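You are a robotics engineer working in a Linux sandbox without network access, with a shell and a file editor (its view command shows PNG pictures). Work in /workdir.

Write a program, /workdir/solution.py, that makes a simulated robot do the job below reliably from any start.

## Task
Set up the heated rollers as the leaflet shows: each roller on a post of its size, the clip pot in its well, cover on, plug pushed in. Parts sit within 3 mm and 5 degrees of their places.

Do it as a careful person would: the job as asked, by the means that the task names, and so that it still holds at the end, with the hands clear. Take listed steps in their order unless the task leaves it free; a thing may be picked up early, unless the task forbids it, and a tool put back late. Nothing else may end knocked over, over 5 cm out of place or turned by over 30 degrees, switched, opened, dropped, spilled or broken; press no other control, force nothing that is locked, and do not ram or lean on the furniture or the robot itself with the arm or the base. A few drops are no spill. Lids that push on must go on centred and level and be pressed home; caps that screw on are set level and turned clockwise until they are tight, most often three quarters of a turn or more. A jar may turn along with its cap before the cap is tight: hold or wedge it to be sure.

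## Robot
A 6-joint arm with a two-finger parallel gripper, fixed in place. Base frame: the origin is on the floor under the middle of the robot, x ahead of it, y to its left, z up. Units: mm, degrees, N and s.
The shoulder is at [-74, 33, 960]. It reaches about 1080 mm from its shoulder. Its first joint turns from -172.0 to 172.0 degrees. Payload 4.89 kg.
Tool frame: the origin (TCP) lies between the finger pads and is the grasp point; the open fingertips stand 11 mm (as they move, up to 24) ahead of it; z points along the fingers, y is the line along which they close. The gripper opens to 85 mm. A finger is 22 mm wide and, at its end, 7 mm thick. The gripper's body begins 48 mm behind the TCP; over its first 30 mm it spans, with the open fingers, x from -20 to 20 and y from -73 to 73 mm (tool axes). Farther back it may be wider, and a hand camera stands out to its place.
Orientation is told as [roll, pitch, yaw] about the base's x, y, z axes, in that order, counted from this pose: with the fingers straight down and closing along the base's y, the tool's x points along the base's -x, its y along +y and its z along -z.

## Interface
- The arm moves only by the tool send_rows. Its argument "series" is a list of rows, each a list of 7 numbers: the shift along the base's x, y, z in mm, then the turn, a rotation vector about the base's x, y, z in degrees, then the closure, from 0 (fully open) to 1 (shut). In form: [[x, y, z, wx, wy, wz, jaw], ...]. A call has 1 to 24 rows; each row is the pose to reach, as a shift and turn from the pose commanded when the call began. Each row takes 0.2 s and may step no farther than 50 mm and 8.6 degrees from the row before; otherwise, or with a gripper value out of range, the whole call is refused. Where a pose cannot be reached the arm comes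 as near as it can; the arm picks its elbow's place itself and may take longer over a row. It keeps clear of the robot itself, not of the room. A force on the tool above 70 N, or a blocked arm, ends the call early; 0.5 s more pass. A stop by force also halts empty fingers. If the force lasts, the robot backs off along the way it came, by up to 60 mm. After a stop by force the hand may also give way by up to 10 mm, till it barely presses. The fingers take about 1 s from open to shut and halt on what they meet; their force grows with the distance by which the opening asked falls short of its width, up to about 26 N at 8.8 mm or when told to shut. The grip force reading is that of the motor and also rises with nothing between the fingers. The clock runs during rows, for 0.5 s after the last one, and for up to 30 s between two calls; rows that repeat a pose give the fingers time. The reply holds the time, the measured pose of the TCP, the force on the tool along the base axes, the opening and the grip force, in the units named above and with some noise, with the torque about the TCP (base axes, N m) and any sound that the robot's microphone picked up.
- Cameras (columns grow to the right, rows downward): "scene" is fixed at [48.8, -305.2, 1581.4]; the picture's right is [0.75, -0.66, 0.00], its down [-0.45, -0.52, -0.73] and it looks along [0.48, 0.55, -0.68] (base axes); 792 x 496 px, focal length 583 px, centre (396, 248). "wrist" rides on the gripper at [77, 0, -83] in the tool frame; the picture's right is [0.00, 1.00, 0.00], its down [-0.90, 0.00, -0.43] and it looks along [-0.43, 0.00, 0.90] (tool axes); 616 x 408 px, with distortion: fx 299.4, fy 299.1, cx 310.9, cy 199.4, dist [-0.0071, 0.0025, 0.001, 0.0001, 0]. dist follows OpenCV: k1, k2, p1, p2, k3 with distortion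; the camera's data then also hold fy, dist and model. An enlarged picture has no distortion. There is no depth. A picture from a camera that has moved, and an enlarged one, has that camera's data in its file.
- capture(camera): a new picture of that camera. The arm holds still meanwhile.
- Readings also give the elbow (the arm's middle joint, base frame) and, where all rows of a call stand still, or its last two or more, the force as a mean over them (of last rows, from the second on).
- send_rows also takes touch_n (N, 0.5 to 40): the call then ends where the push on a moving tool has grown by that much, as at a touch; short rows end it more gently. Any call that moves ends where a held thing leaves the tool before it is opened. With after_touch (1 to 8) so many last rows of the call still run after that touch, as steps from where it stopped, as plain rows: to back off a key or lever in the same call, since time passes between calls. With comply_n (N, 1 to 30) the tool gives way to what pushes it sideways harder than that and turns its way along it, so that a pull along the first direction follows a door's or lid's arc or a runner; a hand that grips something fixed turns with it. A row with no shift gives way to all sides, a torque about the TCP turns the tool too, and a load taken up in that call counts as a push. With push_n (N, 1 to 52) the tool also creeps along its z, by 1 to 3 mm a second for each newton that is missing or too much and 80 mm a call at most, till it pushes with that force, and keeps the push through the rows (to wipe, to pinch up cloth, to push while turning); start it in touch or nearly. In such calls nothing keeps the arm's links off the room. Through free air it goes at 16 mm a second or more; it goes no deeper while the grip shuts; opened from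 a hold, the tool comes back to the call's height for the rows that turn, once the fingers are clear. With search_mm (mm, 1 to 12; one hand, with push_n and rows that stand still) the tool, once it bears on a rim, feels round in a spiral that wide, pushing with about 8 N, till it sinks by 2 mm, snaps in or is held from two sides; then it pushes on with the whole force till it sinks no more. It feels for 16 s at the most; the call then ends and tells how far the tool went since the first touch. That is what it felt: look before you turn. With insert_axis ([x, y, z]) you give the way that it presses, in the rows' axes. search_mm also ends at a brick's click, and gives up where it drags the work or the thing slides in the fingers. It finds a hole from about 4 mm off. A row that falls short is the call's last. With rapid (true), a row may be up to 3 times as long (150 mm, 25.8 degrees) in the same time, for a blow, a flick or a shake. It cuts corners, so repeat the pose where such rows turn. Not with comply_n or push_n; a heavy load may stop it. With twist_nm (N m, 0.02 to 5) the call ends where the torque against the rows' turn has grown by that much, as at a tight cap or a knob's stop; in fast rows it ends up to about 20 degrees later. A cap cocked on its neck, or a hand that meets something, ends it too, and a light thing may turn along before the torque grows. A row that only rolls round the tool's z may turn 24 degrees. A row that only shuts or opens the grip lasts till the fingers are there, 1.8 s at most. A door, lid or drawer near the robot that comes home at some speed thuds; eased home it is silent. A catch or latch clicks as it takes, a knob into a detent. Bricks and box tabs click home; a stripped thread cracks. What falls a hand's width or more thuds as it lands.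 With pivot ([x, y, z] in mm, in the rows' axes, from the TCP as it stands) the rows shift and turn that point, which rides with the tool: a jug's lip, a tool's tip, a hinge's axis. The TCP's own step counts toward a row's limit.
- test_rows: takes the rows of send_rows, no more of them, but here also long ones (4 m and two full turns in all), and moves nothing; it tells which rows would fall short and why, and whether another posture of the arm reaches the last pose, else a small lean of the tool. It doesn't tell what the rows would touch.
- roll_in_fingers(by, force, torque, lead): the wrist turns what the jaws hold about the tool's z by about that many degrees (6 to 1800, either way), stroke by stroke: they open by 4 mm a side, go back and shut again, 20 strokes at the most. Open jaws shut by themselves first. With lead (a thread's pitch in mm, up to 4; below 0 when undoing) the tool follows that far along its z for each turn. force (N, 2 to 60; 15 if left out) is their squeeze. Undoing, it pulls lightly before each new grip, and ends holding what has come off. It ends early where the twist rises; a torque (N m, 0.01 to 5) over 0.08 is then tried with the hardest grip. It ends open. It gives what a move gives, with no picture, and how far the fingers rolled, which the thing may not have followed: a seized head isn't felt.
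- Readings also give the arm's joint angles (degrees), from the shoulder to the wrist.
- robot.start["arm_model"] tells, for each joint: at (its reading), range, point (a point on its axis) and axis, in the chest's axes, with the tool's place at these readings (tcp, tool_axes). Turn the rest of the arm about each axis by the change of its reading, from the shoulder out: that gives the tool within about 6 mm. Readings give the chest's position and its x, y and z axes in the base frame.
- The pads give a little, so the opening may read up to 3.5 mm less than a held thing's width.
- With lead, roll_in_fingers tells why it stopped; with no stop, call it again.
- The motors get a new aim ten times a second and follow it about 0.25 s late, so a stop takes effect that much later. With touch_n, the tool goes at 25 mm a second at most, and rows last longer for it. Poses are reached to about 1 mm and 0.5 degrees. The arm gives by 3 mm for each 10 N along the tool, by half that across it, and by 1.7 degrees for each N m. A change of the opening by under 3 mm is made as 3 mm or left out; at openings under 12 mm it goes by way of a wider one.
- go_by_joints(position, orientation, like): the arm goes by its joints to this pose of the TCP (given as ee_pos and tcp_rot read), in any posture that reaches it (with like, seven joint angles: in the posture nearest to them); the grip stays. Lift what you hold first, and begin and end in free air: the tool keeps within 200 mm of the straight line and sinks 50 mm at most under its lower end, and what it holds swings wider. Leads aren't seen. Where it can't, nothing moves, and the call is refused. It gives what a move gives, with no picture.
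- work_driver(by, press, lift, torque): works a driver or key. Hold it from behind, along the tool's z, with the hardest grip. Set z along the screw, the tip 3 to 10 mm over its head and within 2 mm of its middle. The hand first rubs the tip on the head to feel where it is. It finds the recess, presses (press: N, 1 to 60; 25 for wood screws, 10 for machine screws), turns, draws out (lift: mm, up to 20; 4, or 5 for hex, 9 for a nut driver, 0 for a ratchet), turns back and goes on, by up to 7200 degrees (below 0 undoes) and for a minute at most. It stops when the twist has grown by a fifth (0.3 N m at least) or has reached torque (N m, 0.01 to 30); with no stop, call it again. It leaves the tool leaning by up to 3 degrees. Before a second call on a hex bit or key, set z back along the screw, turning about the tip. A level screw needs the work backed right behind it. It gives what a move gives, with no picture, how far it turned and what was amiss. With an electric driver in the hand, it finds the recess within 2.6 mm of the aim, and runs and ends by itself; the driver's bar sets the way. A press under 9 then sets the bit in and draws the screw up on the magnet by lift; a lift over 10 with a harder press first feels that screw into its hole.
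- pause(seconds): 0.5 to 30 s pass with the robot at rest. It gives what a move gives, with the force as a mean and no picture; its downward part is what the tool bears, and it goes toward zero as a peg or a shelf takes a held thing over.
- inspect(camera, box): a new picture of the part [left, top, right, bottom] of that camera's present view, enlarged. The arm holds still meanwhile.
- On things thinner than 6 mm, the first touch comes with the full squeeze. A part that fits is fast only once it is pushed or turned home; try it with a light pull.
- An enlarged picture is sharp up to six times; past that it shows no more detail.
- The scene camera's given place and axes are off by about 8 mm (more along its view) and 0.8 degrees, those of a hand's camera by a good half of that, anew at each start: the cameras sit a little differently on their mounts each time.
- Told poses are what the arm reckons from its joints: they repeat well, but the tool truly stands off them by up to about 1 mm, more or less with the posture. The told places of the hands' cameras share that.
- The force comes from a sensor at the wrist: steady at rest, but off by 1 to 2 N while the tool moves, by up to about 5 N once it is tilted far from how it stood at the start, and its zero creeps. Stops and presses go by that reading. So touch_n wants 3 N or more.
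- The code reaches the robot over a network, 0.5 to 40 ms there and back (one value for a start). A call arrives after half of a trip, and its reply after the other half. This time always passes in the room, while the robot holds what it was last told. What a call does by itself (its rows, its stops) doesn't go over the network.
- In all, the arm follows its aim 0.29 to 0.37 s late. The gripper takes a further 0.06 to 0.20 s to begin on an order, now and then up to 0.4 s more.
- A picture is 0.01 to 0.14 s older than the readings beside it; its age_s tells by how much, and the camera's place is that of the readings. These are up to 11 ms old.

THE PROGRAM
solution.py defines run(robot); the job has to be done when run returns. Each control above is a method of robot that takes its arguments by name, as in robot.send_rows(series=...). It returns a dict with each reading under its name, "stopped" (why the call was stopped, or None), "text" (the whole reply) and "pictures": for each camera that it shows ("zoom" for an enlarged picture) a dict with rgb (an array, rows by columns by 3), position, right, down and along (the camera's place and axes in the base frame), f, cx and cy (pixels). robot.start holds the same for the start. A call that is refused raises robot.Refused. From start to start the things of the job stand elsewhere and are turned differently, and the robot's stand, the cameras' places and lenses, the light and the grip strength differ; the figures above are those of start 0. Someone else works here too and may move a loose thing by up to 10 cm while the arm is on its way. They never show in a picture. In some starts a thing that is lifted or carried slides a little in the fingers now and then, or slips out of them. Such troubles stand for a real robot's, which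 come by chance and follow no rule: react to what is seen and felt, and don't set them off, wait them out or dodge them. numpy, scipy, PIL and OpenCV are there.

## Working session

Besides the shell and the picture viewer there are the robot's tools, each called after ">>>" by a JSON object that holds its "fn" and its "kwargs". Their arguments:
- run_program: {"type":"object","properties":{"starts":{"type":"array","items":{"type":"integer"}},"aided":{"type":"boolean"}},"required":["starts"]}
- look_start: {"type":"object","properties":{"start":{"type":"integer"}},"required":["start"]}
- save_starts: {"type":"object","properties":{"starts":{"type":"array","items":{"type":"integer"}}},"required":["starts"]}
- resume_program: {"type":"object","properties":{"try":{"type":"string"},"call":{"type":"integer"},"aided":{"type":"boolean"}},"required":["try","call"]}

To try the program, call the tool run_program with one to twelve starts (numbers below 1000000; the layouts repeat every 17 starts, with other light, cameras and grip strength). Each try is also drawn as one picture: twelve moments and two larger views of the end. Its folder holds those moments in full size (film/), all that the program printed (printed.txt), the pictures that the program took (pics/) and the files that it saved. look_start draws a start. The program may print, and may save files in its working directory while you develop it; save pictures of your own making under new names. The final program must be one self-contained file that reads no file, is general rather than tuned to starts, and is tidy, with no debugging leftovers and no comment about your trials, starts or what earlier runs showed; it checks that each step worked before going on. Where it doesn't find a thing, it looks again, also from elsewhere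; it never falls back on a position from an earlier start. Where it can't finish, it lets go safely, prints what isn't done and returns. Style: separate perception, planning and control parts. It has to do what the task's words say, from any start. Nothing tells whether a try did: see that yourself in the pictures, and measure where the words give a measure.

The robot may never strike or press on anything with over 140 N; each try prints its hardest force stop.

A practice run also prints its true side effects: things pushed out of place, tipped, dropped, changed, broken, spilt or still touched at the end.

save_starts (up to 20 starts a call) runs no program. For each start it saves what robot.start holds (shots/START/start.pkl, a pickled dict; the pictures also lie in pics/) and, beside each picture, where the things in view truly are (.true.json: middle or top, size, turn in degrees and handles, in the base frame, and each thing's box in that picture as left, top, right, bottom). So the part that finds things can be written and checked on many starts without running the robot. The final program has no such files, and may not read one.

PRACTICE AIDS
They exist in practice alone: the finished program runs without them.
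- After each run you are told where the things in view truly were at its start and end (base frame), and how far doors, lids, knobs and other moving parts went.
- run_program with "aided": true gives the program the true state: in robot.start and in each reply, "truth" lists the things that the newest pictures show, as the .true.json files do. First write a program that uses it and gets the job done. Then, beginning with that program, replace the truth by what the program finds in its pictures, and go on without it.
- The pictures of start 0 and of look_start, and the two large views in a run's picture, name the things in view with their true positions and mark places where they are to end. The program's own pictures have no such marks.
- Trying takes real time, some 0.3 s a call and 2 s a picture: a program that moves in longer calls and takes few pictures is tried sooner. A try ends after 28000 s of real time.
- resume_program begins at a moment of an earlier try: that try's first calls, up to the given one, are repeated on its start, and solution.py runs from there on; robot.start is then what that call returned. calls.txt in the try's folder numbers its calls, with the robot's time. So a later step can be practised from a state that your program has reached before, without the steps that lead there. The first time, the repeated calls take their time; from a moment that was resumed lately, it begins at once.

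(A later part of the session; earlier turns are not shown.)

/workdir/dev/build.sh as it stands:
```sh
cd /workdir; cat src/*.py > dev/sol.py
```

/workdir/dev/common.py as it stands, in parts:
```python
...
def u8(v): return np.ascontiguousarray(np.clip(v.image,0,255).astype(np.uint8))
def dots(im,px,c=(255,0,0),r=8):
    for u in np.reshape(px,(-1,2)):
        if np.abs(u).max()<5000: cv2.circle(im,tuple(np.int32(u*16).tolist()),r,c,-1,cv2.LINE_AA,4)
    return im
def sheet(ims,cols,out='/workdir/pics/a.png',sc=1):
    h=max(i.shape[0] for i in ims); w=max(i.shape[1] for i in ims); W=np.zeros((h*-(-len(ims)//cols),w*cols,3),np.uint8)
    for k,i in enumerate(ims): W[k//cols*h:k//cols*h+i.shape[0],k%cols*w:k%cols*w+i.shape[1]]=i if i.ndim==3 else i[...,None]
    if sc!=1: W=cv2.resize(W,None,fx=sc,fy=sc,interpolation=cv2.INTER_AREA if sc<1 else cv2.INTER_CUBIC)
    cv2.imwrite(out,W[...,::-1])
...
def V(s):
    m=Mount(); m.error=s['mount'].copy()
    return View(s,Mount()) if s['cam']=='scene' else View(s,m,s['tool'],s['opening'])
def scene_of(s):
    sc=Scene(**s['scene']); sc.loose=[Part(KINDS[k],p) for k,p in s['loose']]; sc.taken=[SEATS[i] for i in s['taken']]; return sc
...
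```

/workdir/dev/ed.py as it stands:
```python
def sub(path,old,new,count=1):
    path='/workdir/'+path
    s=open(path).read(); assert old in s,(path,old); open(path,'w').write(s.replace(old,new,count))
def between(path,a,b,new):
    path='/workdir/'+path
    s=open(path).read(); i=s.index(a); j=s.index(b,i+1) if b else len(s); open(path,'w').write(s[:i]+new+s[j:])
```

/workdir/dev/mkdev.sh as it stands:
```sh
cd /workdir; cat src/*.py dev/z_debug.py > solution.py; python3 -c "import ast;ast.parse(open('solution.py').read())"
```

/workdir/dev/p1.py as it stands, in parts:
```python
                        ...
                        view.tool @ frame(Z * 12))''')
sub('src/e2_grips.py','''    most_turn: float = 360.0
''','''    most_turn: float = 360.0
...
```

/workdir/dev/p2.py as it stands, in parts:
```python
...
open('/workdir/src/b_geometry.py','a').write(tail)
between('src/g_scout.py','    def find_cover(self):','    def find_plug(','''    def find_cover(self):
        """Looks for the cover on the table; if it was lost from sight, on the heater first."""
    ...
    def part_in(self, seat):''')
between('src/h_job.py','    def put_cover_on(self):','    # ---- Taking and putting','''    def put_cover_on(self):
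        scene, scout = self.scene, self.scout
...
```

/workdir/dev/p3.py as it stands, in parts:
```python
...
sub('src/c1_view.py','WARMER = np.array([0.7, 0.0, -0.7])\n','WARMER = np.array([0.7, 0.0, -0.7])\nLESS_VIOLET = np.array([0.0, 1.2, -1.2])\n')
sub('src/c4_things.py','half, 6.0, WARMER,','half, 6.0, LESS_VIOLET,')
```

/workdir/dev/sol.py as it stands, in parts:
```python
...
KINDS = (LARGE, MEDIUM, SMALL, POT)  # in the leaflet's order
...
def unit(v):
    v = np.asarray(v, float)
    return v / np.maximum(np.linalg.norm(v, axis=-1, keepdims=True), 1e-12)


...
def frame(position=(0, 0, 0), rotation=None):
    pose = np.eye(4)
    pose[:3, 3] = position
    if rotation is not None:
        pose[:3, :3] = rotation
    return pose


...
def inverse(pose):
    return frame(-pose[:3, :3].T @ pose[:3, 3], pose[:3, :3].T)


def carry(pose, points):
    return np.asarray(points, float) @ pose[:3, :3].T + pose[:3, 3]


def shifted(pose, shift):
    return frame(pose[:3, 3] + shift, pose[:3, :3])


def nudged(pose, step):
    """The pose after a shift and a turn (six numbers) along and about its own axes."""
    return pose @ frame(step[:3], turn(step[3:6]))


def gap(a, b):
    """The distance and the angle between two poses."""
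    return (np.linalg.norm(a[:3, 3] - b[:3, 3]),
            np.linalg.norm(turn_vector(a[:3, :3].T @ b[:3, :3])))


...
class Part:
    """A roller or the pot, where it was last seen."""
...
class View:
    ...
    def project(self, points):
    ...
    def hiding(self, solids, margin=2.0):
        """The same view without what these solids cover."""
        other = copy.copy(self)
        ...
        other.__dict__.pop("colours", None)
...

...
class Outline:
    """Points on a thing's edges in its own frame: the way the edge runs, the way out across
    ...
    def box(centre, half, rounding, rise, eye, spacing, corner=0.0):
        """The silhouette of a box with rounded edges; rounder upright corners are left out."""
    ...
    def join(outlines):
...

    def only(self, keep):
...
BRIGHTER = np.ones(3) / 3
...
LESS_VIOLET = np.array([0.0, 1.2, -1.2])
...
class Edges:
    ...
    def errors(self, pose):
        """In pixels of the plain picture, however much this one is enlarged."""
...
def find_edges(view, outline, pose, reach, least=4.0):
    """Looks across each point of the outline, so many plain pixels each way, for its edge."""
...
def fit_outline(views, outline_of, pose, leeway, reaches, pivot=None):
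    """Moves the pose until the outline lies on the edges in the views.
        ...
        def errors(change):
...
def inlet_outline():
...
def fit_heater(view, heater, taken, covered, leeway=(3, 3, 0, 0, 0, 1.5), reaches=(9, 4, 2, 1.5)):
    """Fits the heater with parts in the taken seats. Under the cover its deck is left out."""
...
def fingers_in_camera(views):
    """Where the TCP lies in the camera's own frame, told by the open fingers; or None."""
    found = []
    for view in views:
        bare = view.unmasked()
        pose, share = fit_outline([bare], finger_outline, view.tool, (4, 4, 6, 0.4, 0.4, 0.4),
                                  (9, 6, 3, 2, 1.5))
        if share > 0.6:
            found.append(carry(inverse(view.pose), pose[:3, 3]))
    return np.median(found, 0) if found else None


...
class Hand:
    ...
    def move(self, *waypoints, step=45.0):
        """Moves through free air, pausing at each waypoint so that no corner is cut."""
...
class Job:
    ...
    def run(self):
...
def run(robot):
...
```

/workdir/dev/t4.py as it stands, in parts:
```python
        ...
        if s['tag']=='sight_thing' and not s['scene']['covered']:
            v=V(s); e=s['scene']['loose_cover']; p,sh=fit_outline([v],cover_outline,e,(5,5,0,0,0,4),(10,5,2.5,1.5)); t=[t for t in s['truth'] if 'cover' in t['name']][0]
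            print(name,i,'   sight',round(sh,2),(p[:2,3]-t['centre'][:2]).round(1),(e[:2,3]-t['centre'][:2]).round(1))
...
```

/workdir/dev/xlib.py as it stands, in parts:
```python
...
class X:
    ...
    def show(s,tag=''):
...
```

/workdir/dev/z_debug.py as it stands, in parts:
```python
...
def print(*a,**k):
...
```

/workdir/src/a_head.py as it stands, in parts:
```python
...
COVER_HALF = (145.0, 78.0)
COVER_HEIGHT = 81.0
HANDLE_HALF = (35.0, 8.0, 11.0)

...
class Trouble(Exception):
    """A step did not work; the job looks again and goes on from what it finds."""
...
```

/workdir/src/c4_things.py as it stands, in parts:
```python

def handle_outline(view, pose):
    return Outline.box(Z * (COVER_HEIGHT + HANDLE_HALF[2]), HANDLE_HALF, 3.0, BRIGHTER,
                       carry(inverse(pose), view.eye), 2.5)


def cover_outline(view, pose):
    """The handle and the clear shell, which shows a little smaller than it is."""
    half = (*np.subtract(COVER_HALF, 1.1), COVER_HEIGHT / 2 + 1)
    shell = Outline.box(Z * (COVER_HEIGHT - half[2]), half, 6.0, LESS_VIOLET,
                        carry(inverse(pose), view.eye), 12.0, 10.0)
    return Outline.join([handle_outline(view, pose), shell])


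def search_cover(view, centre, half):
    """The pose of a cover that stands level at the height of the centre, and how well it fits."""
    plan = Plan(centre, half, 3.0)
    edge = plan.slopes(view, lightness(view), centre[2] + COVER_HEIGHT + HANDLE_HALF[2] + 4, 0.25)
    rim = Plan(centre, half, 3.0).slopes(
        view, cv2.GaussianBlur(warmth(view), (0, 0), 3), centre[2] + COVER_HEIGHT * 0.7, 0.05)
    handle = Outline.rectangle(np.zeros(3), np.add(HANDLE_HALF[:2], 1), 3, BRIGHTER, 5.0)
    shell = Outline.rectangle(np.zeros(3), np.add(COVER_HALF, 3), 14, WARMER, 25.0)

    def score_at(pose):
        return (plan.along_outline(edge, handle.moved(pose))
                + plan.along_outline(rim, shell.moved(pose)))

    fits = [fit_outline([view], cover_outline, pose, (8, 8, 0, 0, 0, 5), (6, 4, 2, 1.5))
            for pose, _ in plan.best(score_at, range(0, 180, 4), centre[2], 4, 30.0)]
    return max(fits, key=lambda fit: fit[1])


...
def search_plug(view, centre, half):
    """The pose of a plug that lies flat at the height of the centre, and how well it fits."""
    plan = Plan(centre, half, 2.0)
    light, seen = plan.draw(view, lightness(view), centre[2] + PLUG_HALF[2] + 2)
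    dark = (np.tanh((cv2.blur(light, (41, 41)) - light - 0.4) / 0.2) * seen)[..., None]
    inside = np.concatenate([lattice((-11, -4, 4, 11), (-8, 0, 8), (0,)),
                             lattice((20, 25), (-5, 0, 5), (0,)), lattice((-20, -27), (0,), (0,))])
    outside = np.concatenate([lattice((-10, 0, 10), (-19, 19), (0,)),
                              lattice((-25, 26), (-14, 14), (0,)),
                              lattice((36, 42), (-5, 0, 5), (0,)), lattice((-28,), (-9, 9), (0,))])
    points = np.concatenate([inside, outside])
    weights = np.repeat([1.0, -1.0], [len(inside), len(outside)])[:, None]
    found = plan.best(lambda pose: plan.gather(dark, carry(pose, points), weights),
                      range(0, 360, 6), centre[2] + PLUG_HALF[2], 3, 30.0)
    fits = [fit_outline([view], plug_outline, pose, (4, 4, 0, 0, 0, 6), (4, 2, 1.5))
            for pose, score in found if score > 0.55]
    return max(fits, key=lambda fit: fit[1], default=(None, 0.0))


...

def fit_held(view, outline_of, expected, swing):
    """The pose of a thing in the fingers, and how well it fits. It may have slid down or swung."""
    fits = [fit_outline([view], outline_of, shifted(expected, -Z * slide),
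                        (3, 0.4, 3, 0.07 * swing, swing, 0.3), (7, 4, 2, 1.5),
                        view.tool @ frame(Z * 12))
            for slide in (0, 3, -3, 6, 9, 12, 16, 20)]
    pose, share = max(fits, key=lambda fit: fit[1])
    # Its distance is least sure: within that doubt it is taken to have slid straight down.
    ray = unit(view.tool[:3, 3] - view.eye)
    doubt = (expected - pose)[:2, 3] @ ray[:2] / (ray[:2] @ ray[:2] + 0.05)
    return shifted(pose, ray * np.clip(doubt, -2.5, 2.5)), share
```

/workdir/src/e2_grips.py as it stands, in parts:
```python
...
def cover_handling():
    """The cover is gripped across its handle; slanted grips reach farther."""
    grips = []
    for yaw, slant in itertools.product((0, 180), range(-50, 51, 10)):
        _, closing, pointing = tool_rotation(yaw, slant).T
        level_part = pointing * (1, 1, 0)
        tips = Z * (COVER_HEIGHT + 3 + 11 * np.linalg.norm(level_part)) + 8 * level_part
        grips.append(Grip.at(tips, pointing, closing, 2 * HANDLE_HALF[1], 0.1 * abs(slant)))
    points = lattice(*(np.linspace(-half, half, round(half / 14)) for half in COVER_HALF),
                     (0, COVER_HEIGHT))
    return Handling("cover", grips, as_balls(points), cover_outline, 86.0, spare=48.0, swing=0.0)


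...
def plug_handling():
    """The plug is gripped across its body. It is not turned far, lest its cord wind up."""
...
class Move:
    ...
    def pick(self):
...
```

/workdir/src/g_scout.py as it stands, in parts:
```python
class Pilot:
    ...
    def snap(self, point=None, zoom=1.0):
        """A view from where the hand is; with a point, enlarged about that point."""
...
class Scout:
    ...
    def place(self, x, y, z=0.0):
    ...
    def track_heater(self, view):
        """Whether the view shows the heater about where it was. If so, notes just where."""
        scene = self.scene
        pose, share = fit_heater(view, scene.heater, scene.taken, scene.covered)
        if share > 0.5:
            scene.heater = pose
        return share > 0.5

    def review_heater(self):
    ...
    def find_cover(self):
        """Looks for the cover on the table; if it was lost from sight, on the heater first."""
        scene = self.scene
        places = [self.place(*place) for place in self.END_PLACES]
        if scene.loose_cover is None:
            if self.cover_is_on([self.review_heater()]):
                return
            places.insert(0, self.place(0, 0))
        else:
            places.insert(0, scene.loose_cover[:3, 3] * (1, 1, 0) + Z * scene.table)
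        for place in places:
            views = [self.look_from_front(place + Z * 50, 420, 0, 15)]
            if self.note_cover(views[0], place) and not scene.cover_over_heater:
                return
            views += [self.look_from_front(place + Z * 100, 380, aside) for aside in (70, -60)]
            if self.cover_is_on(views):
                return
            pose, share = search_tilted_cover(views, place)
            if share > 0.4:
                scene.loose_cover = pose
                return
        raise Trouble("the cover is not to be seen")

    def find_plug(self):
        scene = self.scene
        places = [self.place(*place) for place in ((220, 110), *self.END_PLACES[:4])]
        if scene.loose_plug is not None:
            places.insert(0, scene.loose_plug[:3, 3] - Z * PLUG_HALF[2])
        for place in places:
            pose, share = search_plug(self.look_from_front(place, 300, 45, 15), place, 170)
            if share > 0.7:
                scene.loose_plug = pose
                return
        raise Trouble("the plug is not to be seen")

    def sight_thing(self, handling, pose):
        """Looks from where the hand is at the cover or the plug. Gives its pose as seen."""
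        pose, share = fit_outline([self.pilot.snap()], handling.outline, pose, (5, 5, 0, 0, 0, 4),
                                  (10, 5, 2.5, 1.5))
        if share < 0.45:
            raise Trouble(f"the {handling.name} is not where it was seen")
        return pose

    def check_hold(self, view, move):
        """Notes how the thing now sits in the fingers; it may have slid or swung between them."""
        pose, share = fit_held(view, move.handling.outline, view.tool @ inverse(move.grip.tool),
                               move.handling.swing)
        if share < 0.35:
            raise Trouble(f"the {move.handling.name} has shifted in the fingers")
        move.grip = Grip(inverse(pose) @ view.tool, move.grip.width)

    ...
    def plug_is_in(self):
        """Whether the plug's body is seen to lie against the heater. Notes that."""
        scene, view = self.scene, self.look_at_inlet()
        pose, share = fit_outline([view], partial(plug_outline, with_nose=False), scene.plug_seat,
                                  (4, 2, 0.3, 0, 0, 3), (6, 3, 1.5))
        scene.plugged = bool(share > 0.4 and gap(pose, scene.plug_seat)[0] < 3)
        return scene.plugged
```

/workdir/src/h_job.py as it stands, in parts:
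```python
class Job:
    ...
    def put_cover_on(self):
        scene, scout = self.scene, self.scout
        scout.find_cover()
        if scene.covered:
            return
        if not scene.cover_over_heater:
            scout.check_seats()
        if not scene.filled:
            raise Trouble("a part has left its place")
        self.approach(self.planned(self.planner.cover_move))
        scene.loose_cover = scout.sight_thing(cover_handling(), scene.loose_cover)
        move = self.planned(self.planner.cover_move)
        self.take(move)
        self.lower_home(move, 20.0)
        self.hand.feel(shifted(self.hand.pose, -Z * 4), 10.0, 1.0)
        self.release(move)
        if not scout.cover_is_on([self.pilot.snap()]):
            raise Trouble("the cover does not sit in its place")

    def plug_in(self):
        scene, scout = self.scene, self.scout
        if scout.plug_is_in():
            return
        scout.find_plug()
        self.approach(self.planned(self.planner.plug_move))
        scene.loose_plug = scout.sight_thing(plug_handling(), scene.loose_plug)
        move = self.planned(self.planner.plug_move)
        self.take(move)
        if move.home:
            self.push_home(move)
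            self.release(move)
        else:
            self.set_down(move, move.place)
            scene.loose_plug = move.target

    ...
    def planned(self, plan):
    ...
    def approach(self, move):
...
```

```bash
cd /workdir && cat > dev/p4.py <<'EOF'
from ed import *
sub('src/a_head.py','COVER_HEIGHT = 81.0\nHANDLE_HALF = (35.0, 8.0, 11.0)','COVER_HEIGHT = 78.5\nHANDLE_HALF = (35.0, 8.0, 12.25)')
sub('src/e2_grips.py','COVER_HEIGHT + 3 + 11','COVER_HEIGHT + 5.5 + 11')
between('src/c4_things.py','def handle_outline(','def search_cover(','''def cover_outline(view, pose):
    """The handle and the clear shell, without what is seen too flatly to show."""
    eye = carry(inverse(pose), view.eye)
    handle = Outline.box(Z * (COVER_HEIGHT + HANDLE_HALF[2]), HANDLE_HALF, 3.0, BRIGHTER, eye, 2.5)
    shell = Outline.box(Z * COVER_HEIGHT / 2, (*np.subtract(COVER_HALF, 0.5), COVER_HEIGHT / 2), 3.3,
                        LESS_VIOLET, eye, 12.0, 10.0)
    end_on = np.abs((unit(eye - handle.points) * handle.along).sum(1)) > 0.96
    return Outline.join([handle.only(~end_on), shell.only(unit(eye - shell.points)[:, 2] > 0.3)])


''')
sub('src/c4_things.py','''    fits = [fit_outline([view], plug_outline, pose, (4, 4, 0, 0, 0, 6), (4, 2, 1.5))
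            for pose, score in found if score > 0.55]''','''    fits = [fit_outline([view], plug_outline, pose @ frame(X * along), (4, 4, 0, 0, 0, 6),
                        (4, 3, 2, 1.5))
            for pose, score in found if score > 0.55 for along in (0, 3, -3, 6, -6)]''')
between('src/c4_things.py','def fit_held(',None,'''def toward_expected(view, seen, expected, anchor, height_weight):
    """The seen pose moved along the line of sight, where one view is least sure, toward the
    expected one. The weight tells how well the height was known beside the place."""
    ray, weights = unit(anchor - view.eye), np.array([1, 1, height_weight])
    apart = anchor - carry(seen @ inverse(expected), anchor)
    return shifted(seen, ray * np.clip(apart * weights @ ray / (ray * weights @ ray), -3, 3))


def fit_held(view, outline_of, expected, swing):
    """The pose of a thing in the fingers, and how well it fits. It may have slid down or swung."""
    pads = view.tool @ frame(Z * 12)
    fits = [fit_outline([view], outline_of, shifted(expected, -Z * slide),
                        (3, 0.4, 3, 0.07 * swing, swing, 0.3), (7, 4, 2, 1.5), pads)
            for slide in (0, 3, -3, 6, 9, 12, 16, 20)]
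    pose, share = max(fits, key=lambda fit: fit[1])
    return toward_expected(view, pose, expected, pads[:3, 3], 0.05), share
''')
between('src/g_scout.py','    def sight_thing(','    def check_hold(','''    def sight_thing(self, move):
        """Looks from where the hand is at the cover or the plug. Gives its pose as seen."""
        view, pose = self.pilot.snap(), move.seen_at
        seen, share = fit_outline([view], move.handling.outline, pose, (5, 5, 1, 0, 0, 4),
                                  (10, 5, 2.5, 1.5))
        if share < 0.35:
            raise Trouble(f"the {move.handling.name} is not where it was seen")
        return toward_expected(view, seen, pose, move.pick[:3, 3], 2.0)

'''.replace('def sight_thing(self, move)','def sight_thing(self, move, pose)').replace('view, pose = self.pilot.snap(), move.seen_at','view = self.pilot.snap()'))
sub('src/h_job.py','''        self.approach(self.planned(self.planner.cover_move))
        scene.loose_cover = scout.sight_thing(cover_handling(), scene.loose_cover)
''','''        move = self.planned(self.planner.cover_move)
        self.approach(move)
        scene.loose_cover = scout.sight_thing(move, scene.loose_cover)
''')
sub('src/h_job.py','''        self.approach(self.planned(self.planner.plug_move))
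        scene.loose_plug = scout.sight_thing(plug_handling(), scene.loose_plug)
''','''        move = self.planned(self.planner.plug_move)
        self.approach(move)
        scene.loose_plug = scout.sight_thing(move, scene.loose_plug)
''')
sub('src/g_scout.py','''            if share > 0.7:
                scene.loose_plug''','''            if share > 0.6:
                scene.loose_plug''')
EOF
cd dev && python3 p4.py && sed -i 's/p,sh=fit_outline(\[v\],cover_outline,e,(5,5,0,0,0,4),(10,5,2.5,1.5));/p,sh=fit_outline([v],cover_outline,e,(5,5,1,0,0,4),(10,5,2.5,1.5)); p=toward_expected(v,p,e,carry(e,Z*100),2.0);/' t4.py && python3 t4.py; grep -n "track_heater.*share 0\.[45]" ../runs/011*/log.txt | cut -c1-120
```

```text
010_start1 54    sight 0.89 [0.2 0.3] [1.6 0.3]
010_start1 55 [ 0.3  0.2 -4.1] [ 0.  0. -0.] 0.66 [-0.   0.1 -4.4] [-0.   0.2 -0.1] 0.73
010_start1 56 [ 0.1 -0.2 -1.1] [-0. -0.  0.] 0.47 [ 3.5 -0.2  0.3] [-0.  -1.9  0.1] 0.64
010_start5 55    sight 0.89 [0.1 0.3] [1.2 0.6]
010_start5 56 [-0.1 -0.  -1.3] [-0.  0. -0.] 0.54 [-0.2 -0.1 -1.3] [-0.   0.1  0. ] 0.54
010_start5 57 [0.2 0.2 3.4] [-0. -0.  0.] 0.53 [0.3 0.2 3.4] [ 0.  -0.1  0. ] 0.53
011_start0 55    sight 0.95 [ 0. -0.] [-0.   0.1]
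011_start0 56 [0.  0.4 0.1] [0.  0.  0.2] 0.92 [-0.1  0.5  0.3] [0.  0.1 0.2] 0.93
011_start0 59       plug 0.75 [6.9 0.6]
011_start14 70    sight 0.89 [ 0.5 -0. ] [-0.1  0.1]
011_start14 71 [-0.  -0.4  0.7] [-0.   0.  -0.1] 0.71 [ 0.1 -0.5  0.7] [-0.1 -0.1 -0.1] 0.71
011_start14 75       plug 0.67 [ 6.3 -0.1]
011_start2 56    sight 0.84 [0.3 0.2] [-0.4  0.1]
011_start2 57 [ 0.1  0.6 -2. ] [-0.  0. -0.] 0.75 [-0.4  0.2 -1.5] [-0.2  0.3  0. ] 0.88
011_start2 60       plug 0.73 [6.1 0.4]
011_start4 58    sight 0.82 [ 1.1 -1.2] [ 1.3 -1.6]
011_start4 59 [-0.1  0.8  0.7] [ 0.  0. -0.] 0.61 [-0.1  0.8  0.7] [-0.1  0.  -0. ] 0.63
011_start4 62       plug 0.71 [ 8.5 -0.2]
011_start4 63       plug 0.81 [ 9.6 -0.3]
011_start4 64       plug 0.0 None
011_start4 65       plug 0.86 [ 8.3 -0.3]
011_start4 66       plug 0.0 None
011_start4 68       plug 0.71 [ 8.3 -0.3]
011_start7 58    sight 0.64 [-1.8  0.9] [-2.2  1. ]
011_start7 59 [ 0.   0.3 -0.9] [ 0.  0. -0.] 0.5 [ 3.2  0.2 -0.1] [ 0.  -1.8 -0. ] 0.77
011_start7 66    sight 0.74 [-2.3  0.2] [-2.5  0.9]
011_start7 67 [ 0.   0.  -2.1] [0. 0. 0.] 0.64 [-3.1 -0.  -1. ] [-0.   1.8 -0. ] 0.77
011_start7 74    sight 0.79 [-1.4  0.5] [-1.5  0.8]
011_start7 77    sight 0.78 [-2.1  0.3] [-2.2  1.1]
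011_start7 80    sight 0.83 [-1.8  0.7] [-2.   1.2]
011_start7 81 [-0.  -0.1 -0. ] [-0. -0. -0.] 0.67 [0.5 0.1 0.5] [ 0.  -0.3  0. ] 0.33
011_start7 88    sight 0.88 [-2.1 -0.3] [-2.   0.8]
011_start7 91    sight 0.81 [-2.3  0. ] [-2.5  0.6]
011_start8 56    sight 0.86 [0.5 0.2] [0.2 0.3]
011_start8 57 [ 0.  -0.3 -0.4] [0.  0.  0.1] 0.79 [ 0.4 -0.4 -0.1] [-0.1 -0.2  0. ] 0.82
011_start8 60       plug 0.66 [6.3 0.4]
011_start8 61       plug 0.95 [6.7 0.4]
../runs/011_start14/log.txt:253: 535.4    fit track_heater [0.4 0.4 0. ] [ 0.   0.  -0.2] share 0.49
../runs/011_start14/log.txt:270: 572.0    fit track_heater [-0.3 -0.2  0. ] [ 0.   0.  -0.3] share 0.45
../runs/011_start4/log.txt:78: 130.2    fit track_heater [ 0.2 -0.4  0. ] [ 0.   0.  -0.3] share 0.58
../runs/011_start4/log.txt:126: 213.1    fit track_heater [-0.5  0.1  0. ] [ 0.   0.  -0.1] share 0.49
../runs/011_start4/log.txt:131: 216.9    fit track_heater [-0.1  0.1  0. ] [0.  0.  0.1] share 0.53
../runs/011_start4/log.txt:167: 279.9    fit track_heater [0.5 0.4 0. ] [0.  0.  0.2] share 0.48
../runs/011_start4/log.txt:172: 283.6    fit track_heater [0.9 0.2 0. ] [0.  0.  0.3] share 0.53
../runs/011_start4/log.txt:194: 335.4    fit track_heater [-0.8 -0.8  0. ] [0.  0.  0.1] share 0.49
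../runs/011_start4/log.txt:199: 341.0    fit track_heater [ 0.1 -0.4  0. ] [0.  0.  0.1] share 0.56
../runs/011_start4/log.txt:221: 377.9    fit track_heater [ 0.7 -0.7 -0. ] [0.  0.  0.2] share 0.52
../runs/011_start4/log.txt:230: 391.7    fit track_heater [0.2 0.  0. ] [0.  0.  0.1] share 0.55
../runs/011_start4/log.txt:245: 426.7    fit track_heater [-0.2 -0.1  0. ] [ 0.   0.  -0.1] share 0.50
../runs/011_start7/log.txt:81: 128.4    fit track_heater [-0.1 -0.1  0. ] [ 0.   0.  -0.2] share 0.54
../runs/011_start7/log.txt:130: 216.7    fit track_heater [-0.3  0.4 -0. ] [0.  0.  0.4] share 0.50
../runs/011_start8/log.txt:194: 360.7    fit track_heater [-0.6  0.5  0. ] [0. 0. 0.] share 0.56
```

```bash
cd /workdir && sed -n '124,126p;165,167p;192,194p' runs/011_start4/log.txt | cut -c1-60; cat > dev/t3.py <<'EOF'
from common import *
import sol
S=run('011_start4'); ims=[]
fo=sol.fit_outline
def spy(views,o,pose,*a):
    r=fo(views,o,pose,*a); v=views[0]; p=r[0]
    im=cv2.resize(u8(v),None,fx=1.5,fy=1.5,interpolation=cv2.INTER_CUBIC); ol=o(v,p); ed=find_edges(v,ol,p,2)
    im[cv2.resize(v.clear,None,fx=1.5,fy=1.5)<0.5,2]//=3
    dots(im,(v.project(carry(p,ol.points))+0.5)*1.5-0.5,(255,0,0),14); dots(im,(ed.pixels[np.abs(ed.errors(p))<0.8]+0.5)*1.5-0.5,(0,255,0),16); ims.append(im[:500]); print(r[1]); return r
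sol.fit_outline=spy
for t in (213.1,279.9,335.4,377.9):
    s=[s for s in S if abs(s['time']-t)<0.1][0]; v=V(s); sc=scene_of(s)
    if s['held']:
        k=[k for k in KINDS if k.name==s['held'][0]][0]; v=v.hiding([Part(k,v.tool@inverse(s['held'][1])).solid])
    fit_heater(v,sc.heater,sc.taken,sc.covered)
sheet(ims,2)
EOF
cd dev && python3 t3.py
```

```text
 213.1 #33 line_up
 213.1    fit held [ 0.  -0.6 -0.5] [-0.1 -0.1 -0. ] share 0
 213.1    fit track_heater [-0.5  0.1  0. ] [ 0.   0.  -0.1]
 279.9 #44 line_up
 279.9    fit held [-0.3 -0.4 -1.3] [-0.1 -0.1  0. ] share 0
 279.9    fit track_heater [0.5 0.4 0. ] [0.  0.  0.2] share
 335.4 #52 line_up
 335.4    fit held [ 0.1 -0.4 -0.3] [-0.  -0.5 -0. ] share 0
 335.4    fit track_heater [-0.8 -0.8  0. ] [0.  0.  0.1] sh
0.5042735042735043
0.4672131147540984
0.5081967213114754
0.518796992481203
```

View /workdir/pics/a.png

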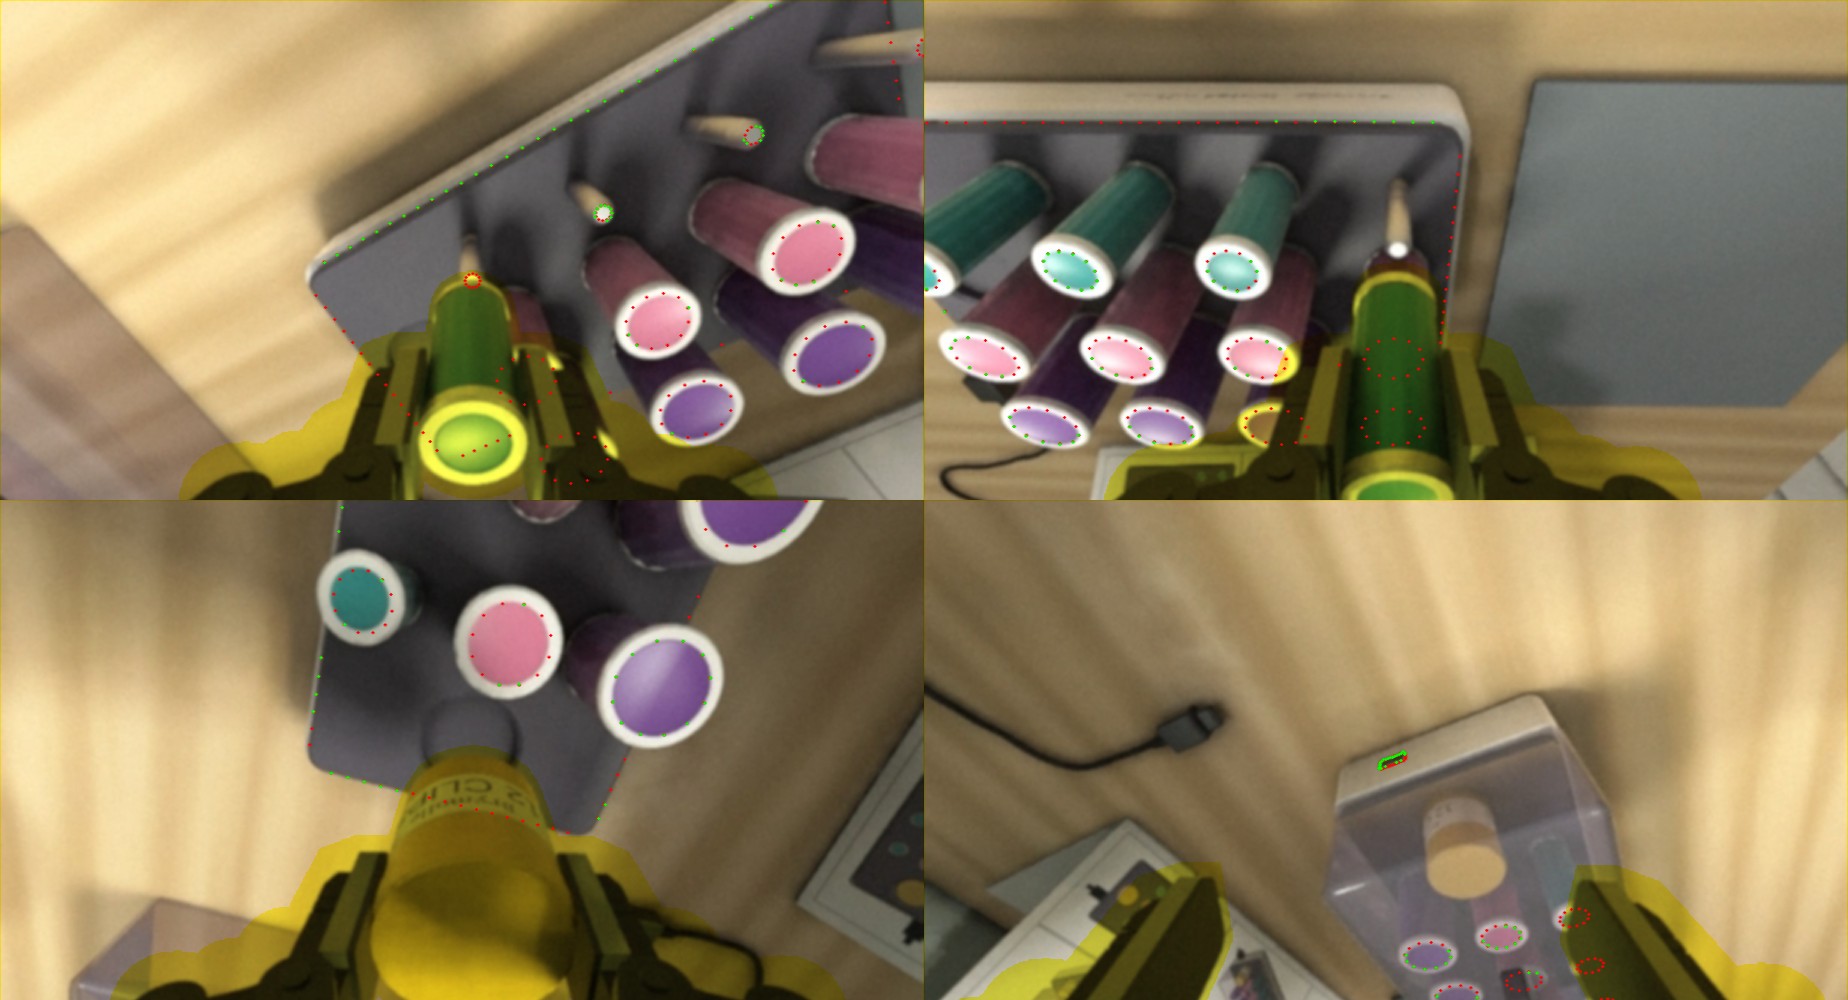

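```bash
cd /workdir && cat > dev/t3.py <<'EOF'
from common import *
R={}; rng=np.random.default_rng(0)
for name in ('011_start4','011_start14','011_start0','011_start8','011_start2'):
  for s in run(name):
    if s['tag'] in('line_up','look_at_inlet'):
        v=V(s); sc=scene_of(s)
        k=[k for k in KINDS if s['held'] and k.name==s['held'][0]]
        if k: v=v.hiding([Part(k[0],v.tool@inverse(s['held'][1])).solid])
        R.setdefault(0,[]).append(fit_heater(v,sc.heater,sc.taken,sc.covered)[1])
        for d in (12,25,56,80):
            a=rng.uniform(0,6.28); p,sh=fit_heater(v,nudged(sc.heater,(d*np.cos(a),d*np.sin(a),0,0,0,rng.normal()*3)),sc.taken,sc.covered)
            if gap(p,sc.heater)[0]>3: R.setdefault(d,[]).append(sh)
        R.setdefault('alias',[]).append(fit_heater(v,nudged(sc.heater,(56,0,0,0,0,0)),sc.taken,sc.covered)[1])
    if s['tag']=='push_home':
        v=V(s); sc=scene_of(s); p,sh=fit_outline([v],lambda v,p:inlet_outline(),sc.heater,(0.5,3,1,0,0,0),(9,4,2,1.5)); print(name,(inverse(sc.heater)@p)[:3,3],sh,fit_heater(v,sc.heater,sc.taken,True)[1],(inverse(sc.heater)@fit_heater(v,sc.heater,sc.taken,True)[0])[:3,3])
for d,x in R.items(): print(d,len(x),np.percentile(x,(0,10,50,90,100)))
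EOF
cd dev && python3 t3.py; grep -h -A6 "push_home" ../runs/011_start{0,2,8,14}/log.txt | grep -v "fit held\|push_home" | cut -c1-130
```

```text
011_start4 [ 0.11 -0.77 -0.3 ] 0.40625 0.40625 [0.06 0.02 0.  ]
011_start14 [ 0.43 -0.37 -0.74] 0.5 0.625 [1.01 0.08 0.  ]
011_start0 [ 0.19 -0.1  -0.53] 0.5 0.46875 [ 0.82 -0.38  0.  ]
011_start8 [ 0.66  0.25 -1.16] 0.71875 0.65625 [ 1.03 -0.08  0.  ]
011_start2 [ 0.05  0.29 -0.27] 0.84375 0.8125 [ 0.26 -0.07  0.  ]
0 85 [0.45 0.53 0.72 0.88 0.96]
12 75 [0.02 0.06 0.12 0.27 0.42]
25 85 [0.02 0.04 0.08 0.24 0.37]
56 85 [0.01 0.03 0.07 0.47 0.8 ]
80 85 [0.   0.03 0.06 0.12 0.27]
alias 85 [0.26 0.37 0.5  0.6  0.66]
 409.6    send 12 {'touch_n': 6.0}  F [-0.2 -1.8 -1.5] [187.4  30.   45.9] 
 414.8    send 7 {'touch_n': 10.0}  F [ 0.  -4.1 -5.1] [177.2  30.   45.7] 
 417.0    send 8 {'touch_n': 25.0}  F [  0.1 -11.3  -7.7] [170.4  29.3  45.6] ['heard: snap']
 417.0    release, off [-0.9 -0.8  0.5] [-0.  -0.8  0.4]
 426.9 #62 look_at_inlet
--
 362.6    send 12 {'touch_n': 6.0}  F [ 0.5 -1.2 -0.1] [188.4  30.2  44.9] 
 367.6    send 7 {'touch_n': 10.0}  F [-3.1 -5.1 -0.5] [178.4  30.6  44.6] 
 370.0    send 9 {'touch_n': 25.0}  F [  0.4 -10.9  -4.4] [169.6  30.4  44.7] ['heard: snap']
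 370.0    release, off [ 0.2 -0.   0.2] [-0.2 -0.4  0.3]
 379.9 #63 look_at_inlet
--
 423.3    send 12 {'touch_n': 6.0}  F [ 1.2 -2.8  0.1] [187.9  30.8  43.3] 
 426.5    send 7 {'touch_n': 10.0}  F [ 0.6 -5.1 -0.3] [177.5  29.8  44. ] 
 428.8    send 8 {'touch_n': 25.0}  F [ -1.6 -14.6  -3. ] [170.9  30.   44.2] ['heard: snap']
 428.8    release, off [-0.8 -0.1 -0.4] [-0.1 -0.9 -0.1]
 439.5 #64 look_at_inlet
--
 554.7    send 12 {'touch_n': 6.0}  F [ 0.7 -0.3 -0.2] [187.   30.2  45.5] 
 559.9    send 7 {'touch_n': 10.0}  F [ 1.2 -3.8 -0.1] [176.6  29.9  46.1] 
 562.1    send 8 {'touch_n': 25.0}  F [ -0.2 -12.   -1. ] [170.3  29.9  46. ] ['heard: snap']
 562.1    release, off [-1.  -0.1 -0.1] [-0.1 -0.6 -0.1]
 572.0 #78 look_at_inlet
```

```bash
cd /workdir && cat > dev/p5.py <<'EOF'
from ed import *
sub('src/g_scout.py','''        if share > 0.5:
            scene.heater = pose
        return share > 0.5
''','''        if share > 0.4:
            scene.heater = pose
        return share > 0.4
''')
sub('src/g_scout.py','bool(share > 0.4 and gap(pose, scene.plug_seat)','bool(share > 0.35 and gap(pose, scene.plug_seat)')
EOF
cd dev && python3 p5.py && cd .. && bash dev/mkdev.sh
```

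```text
(no output)
```

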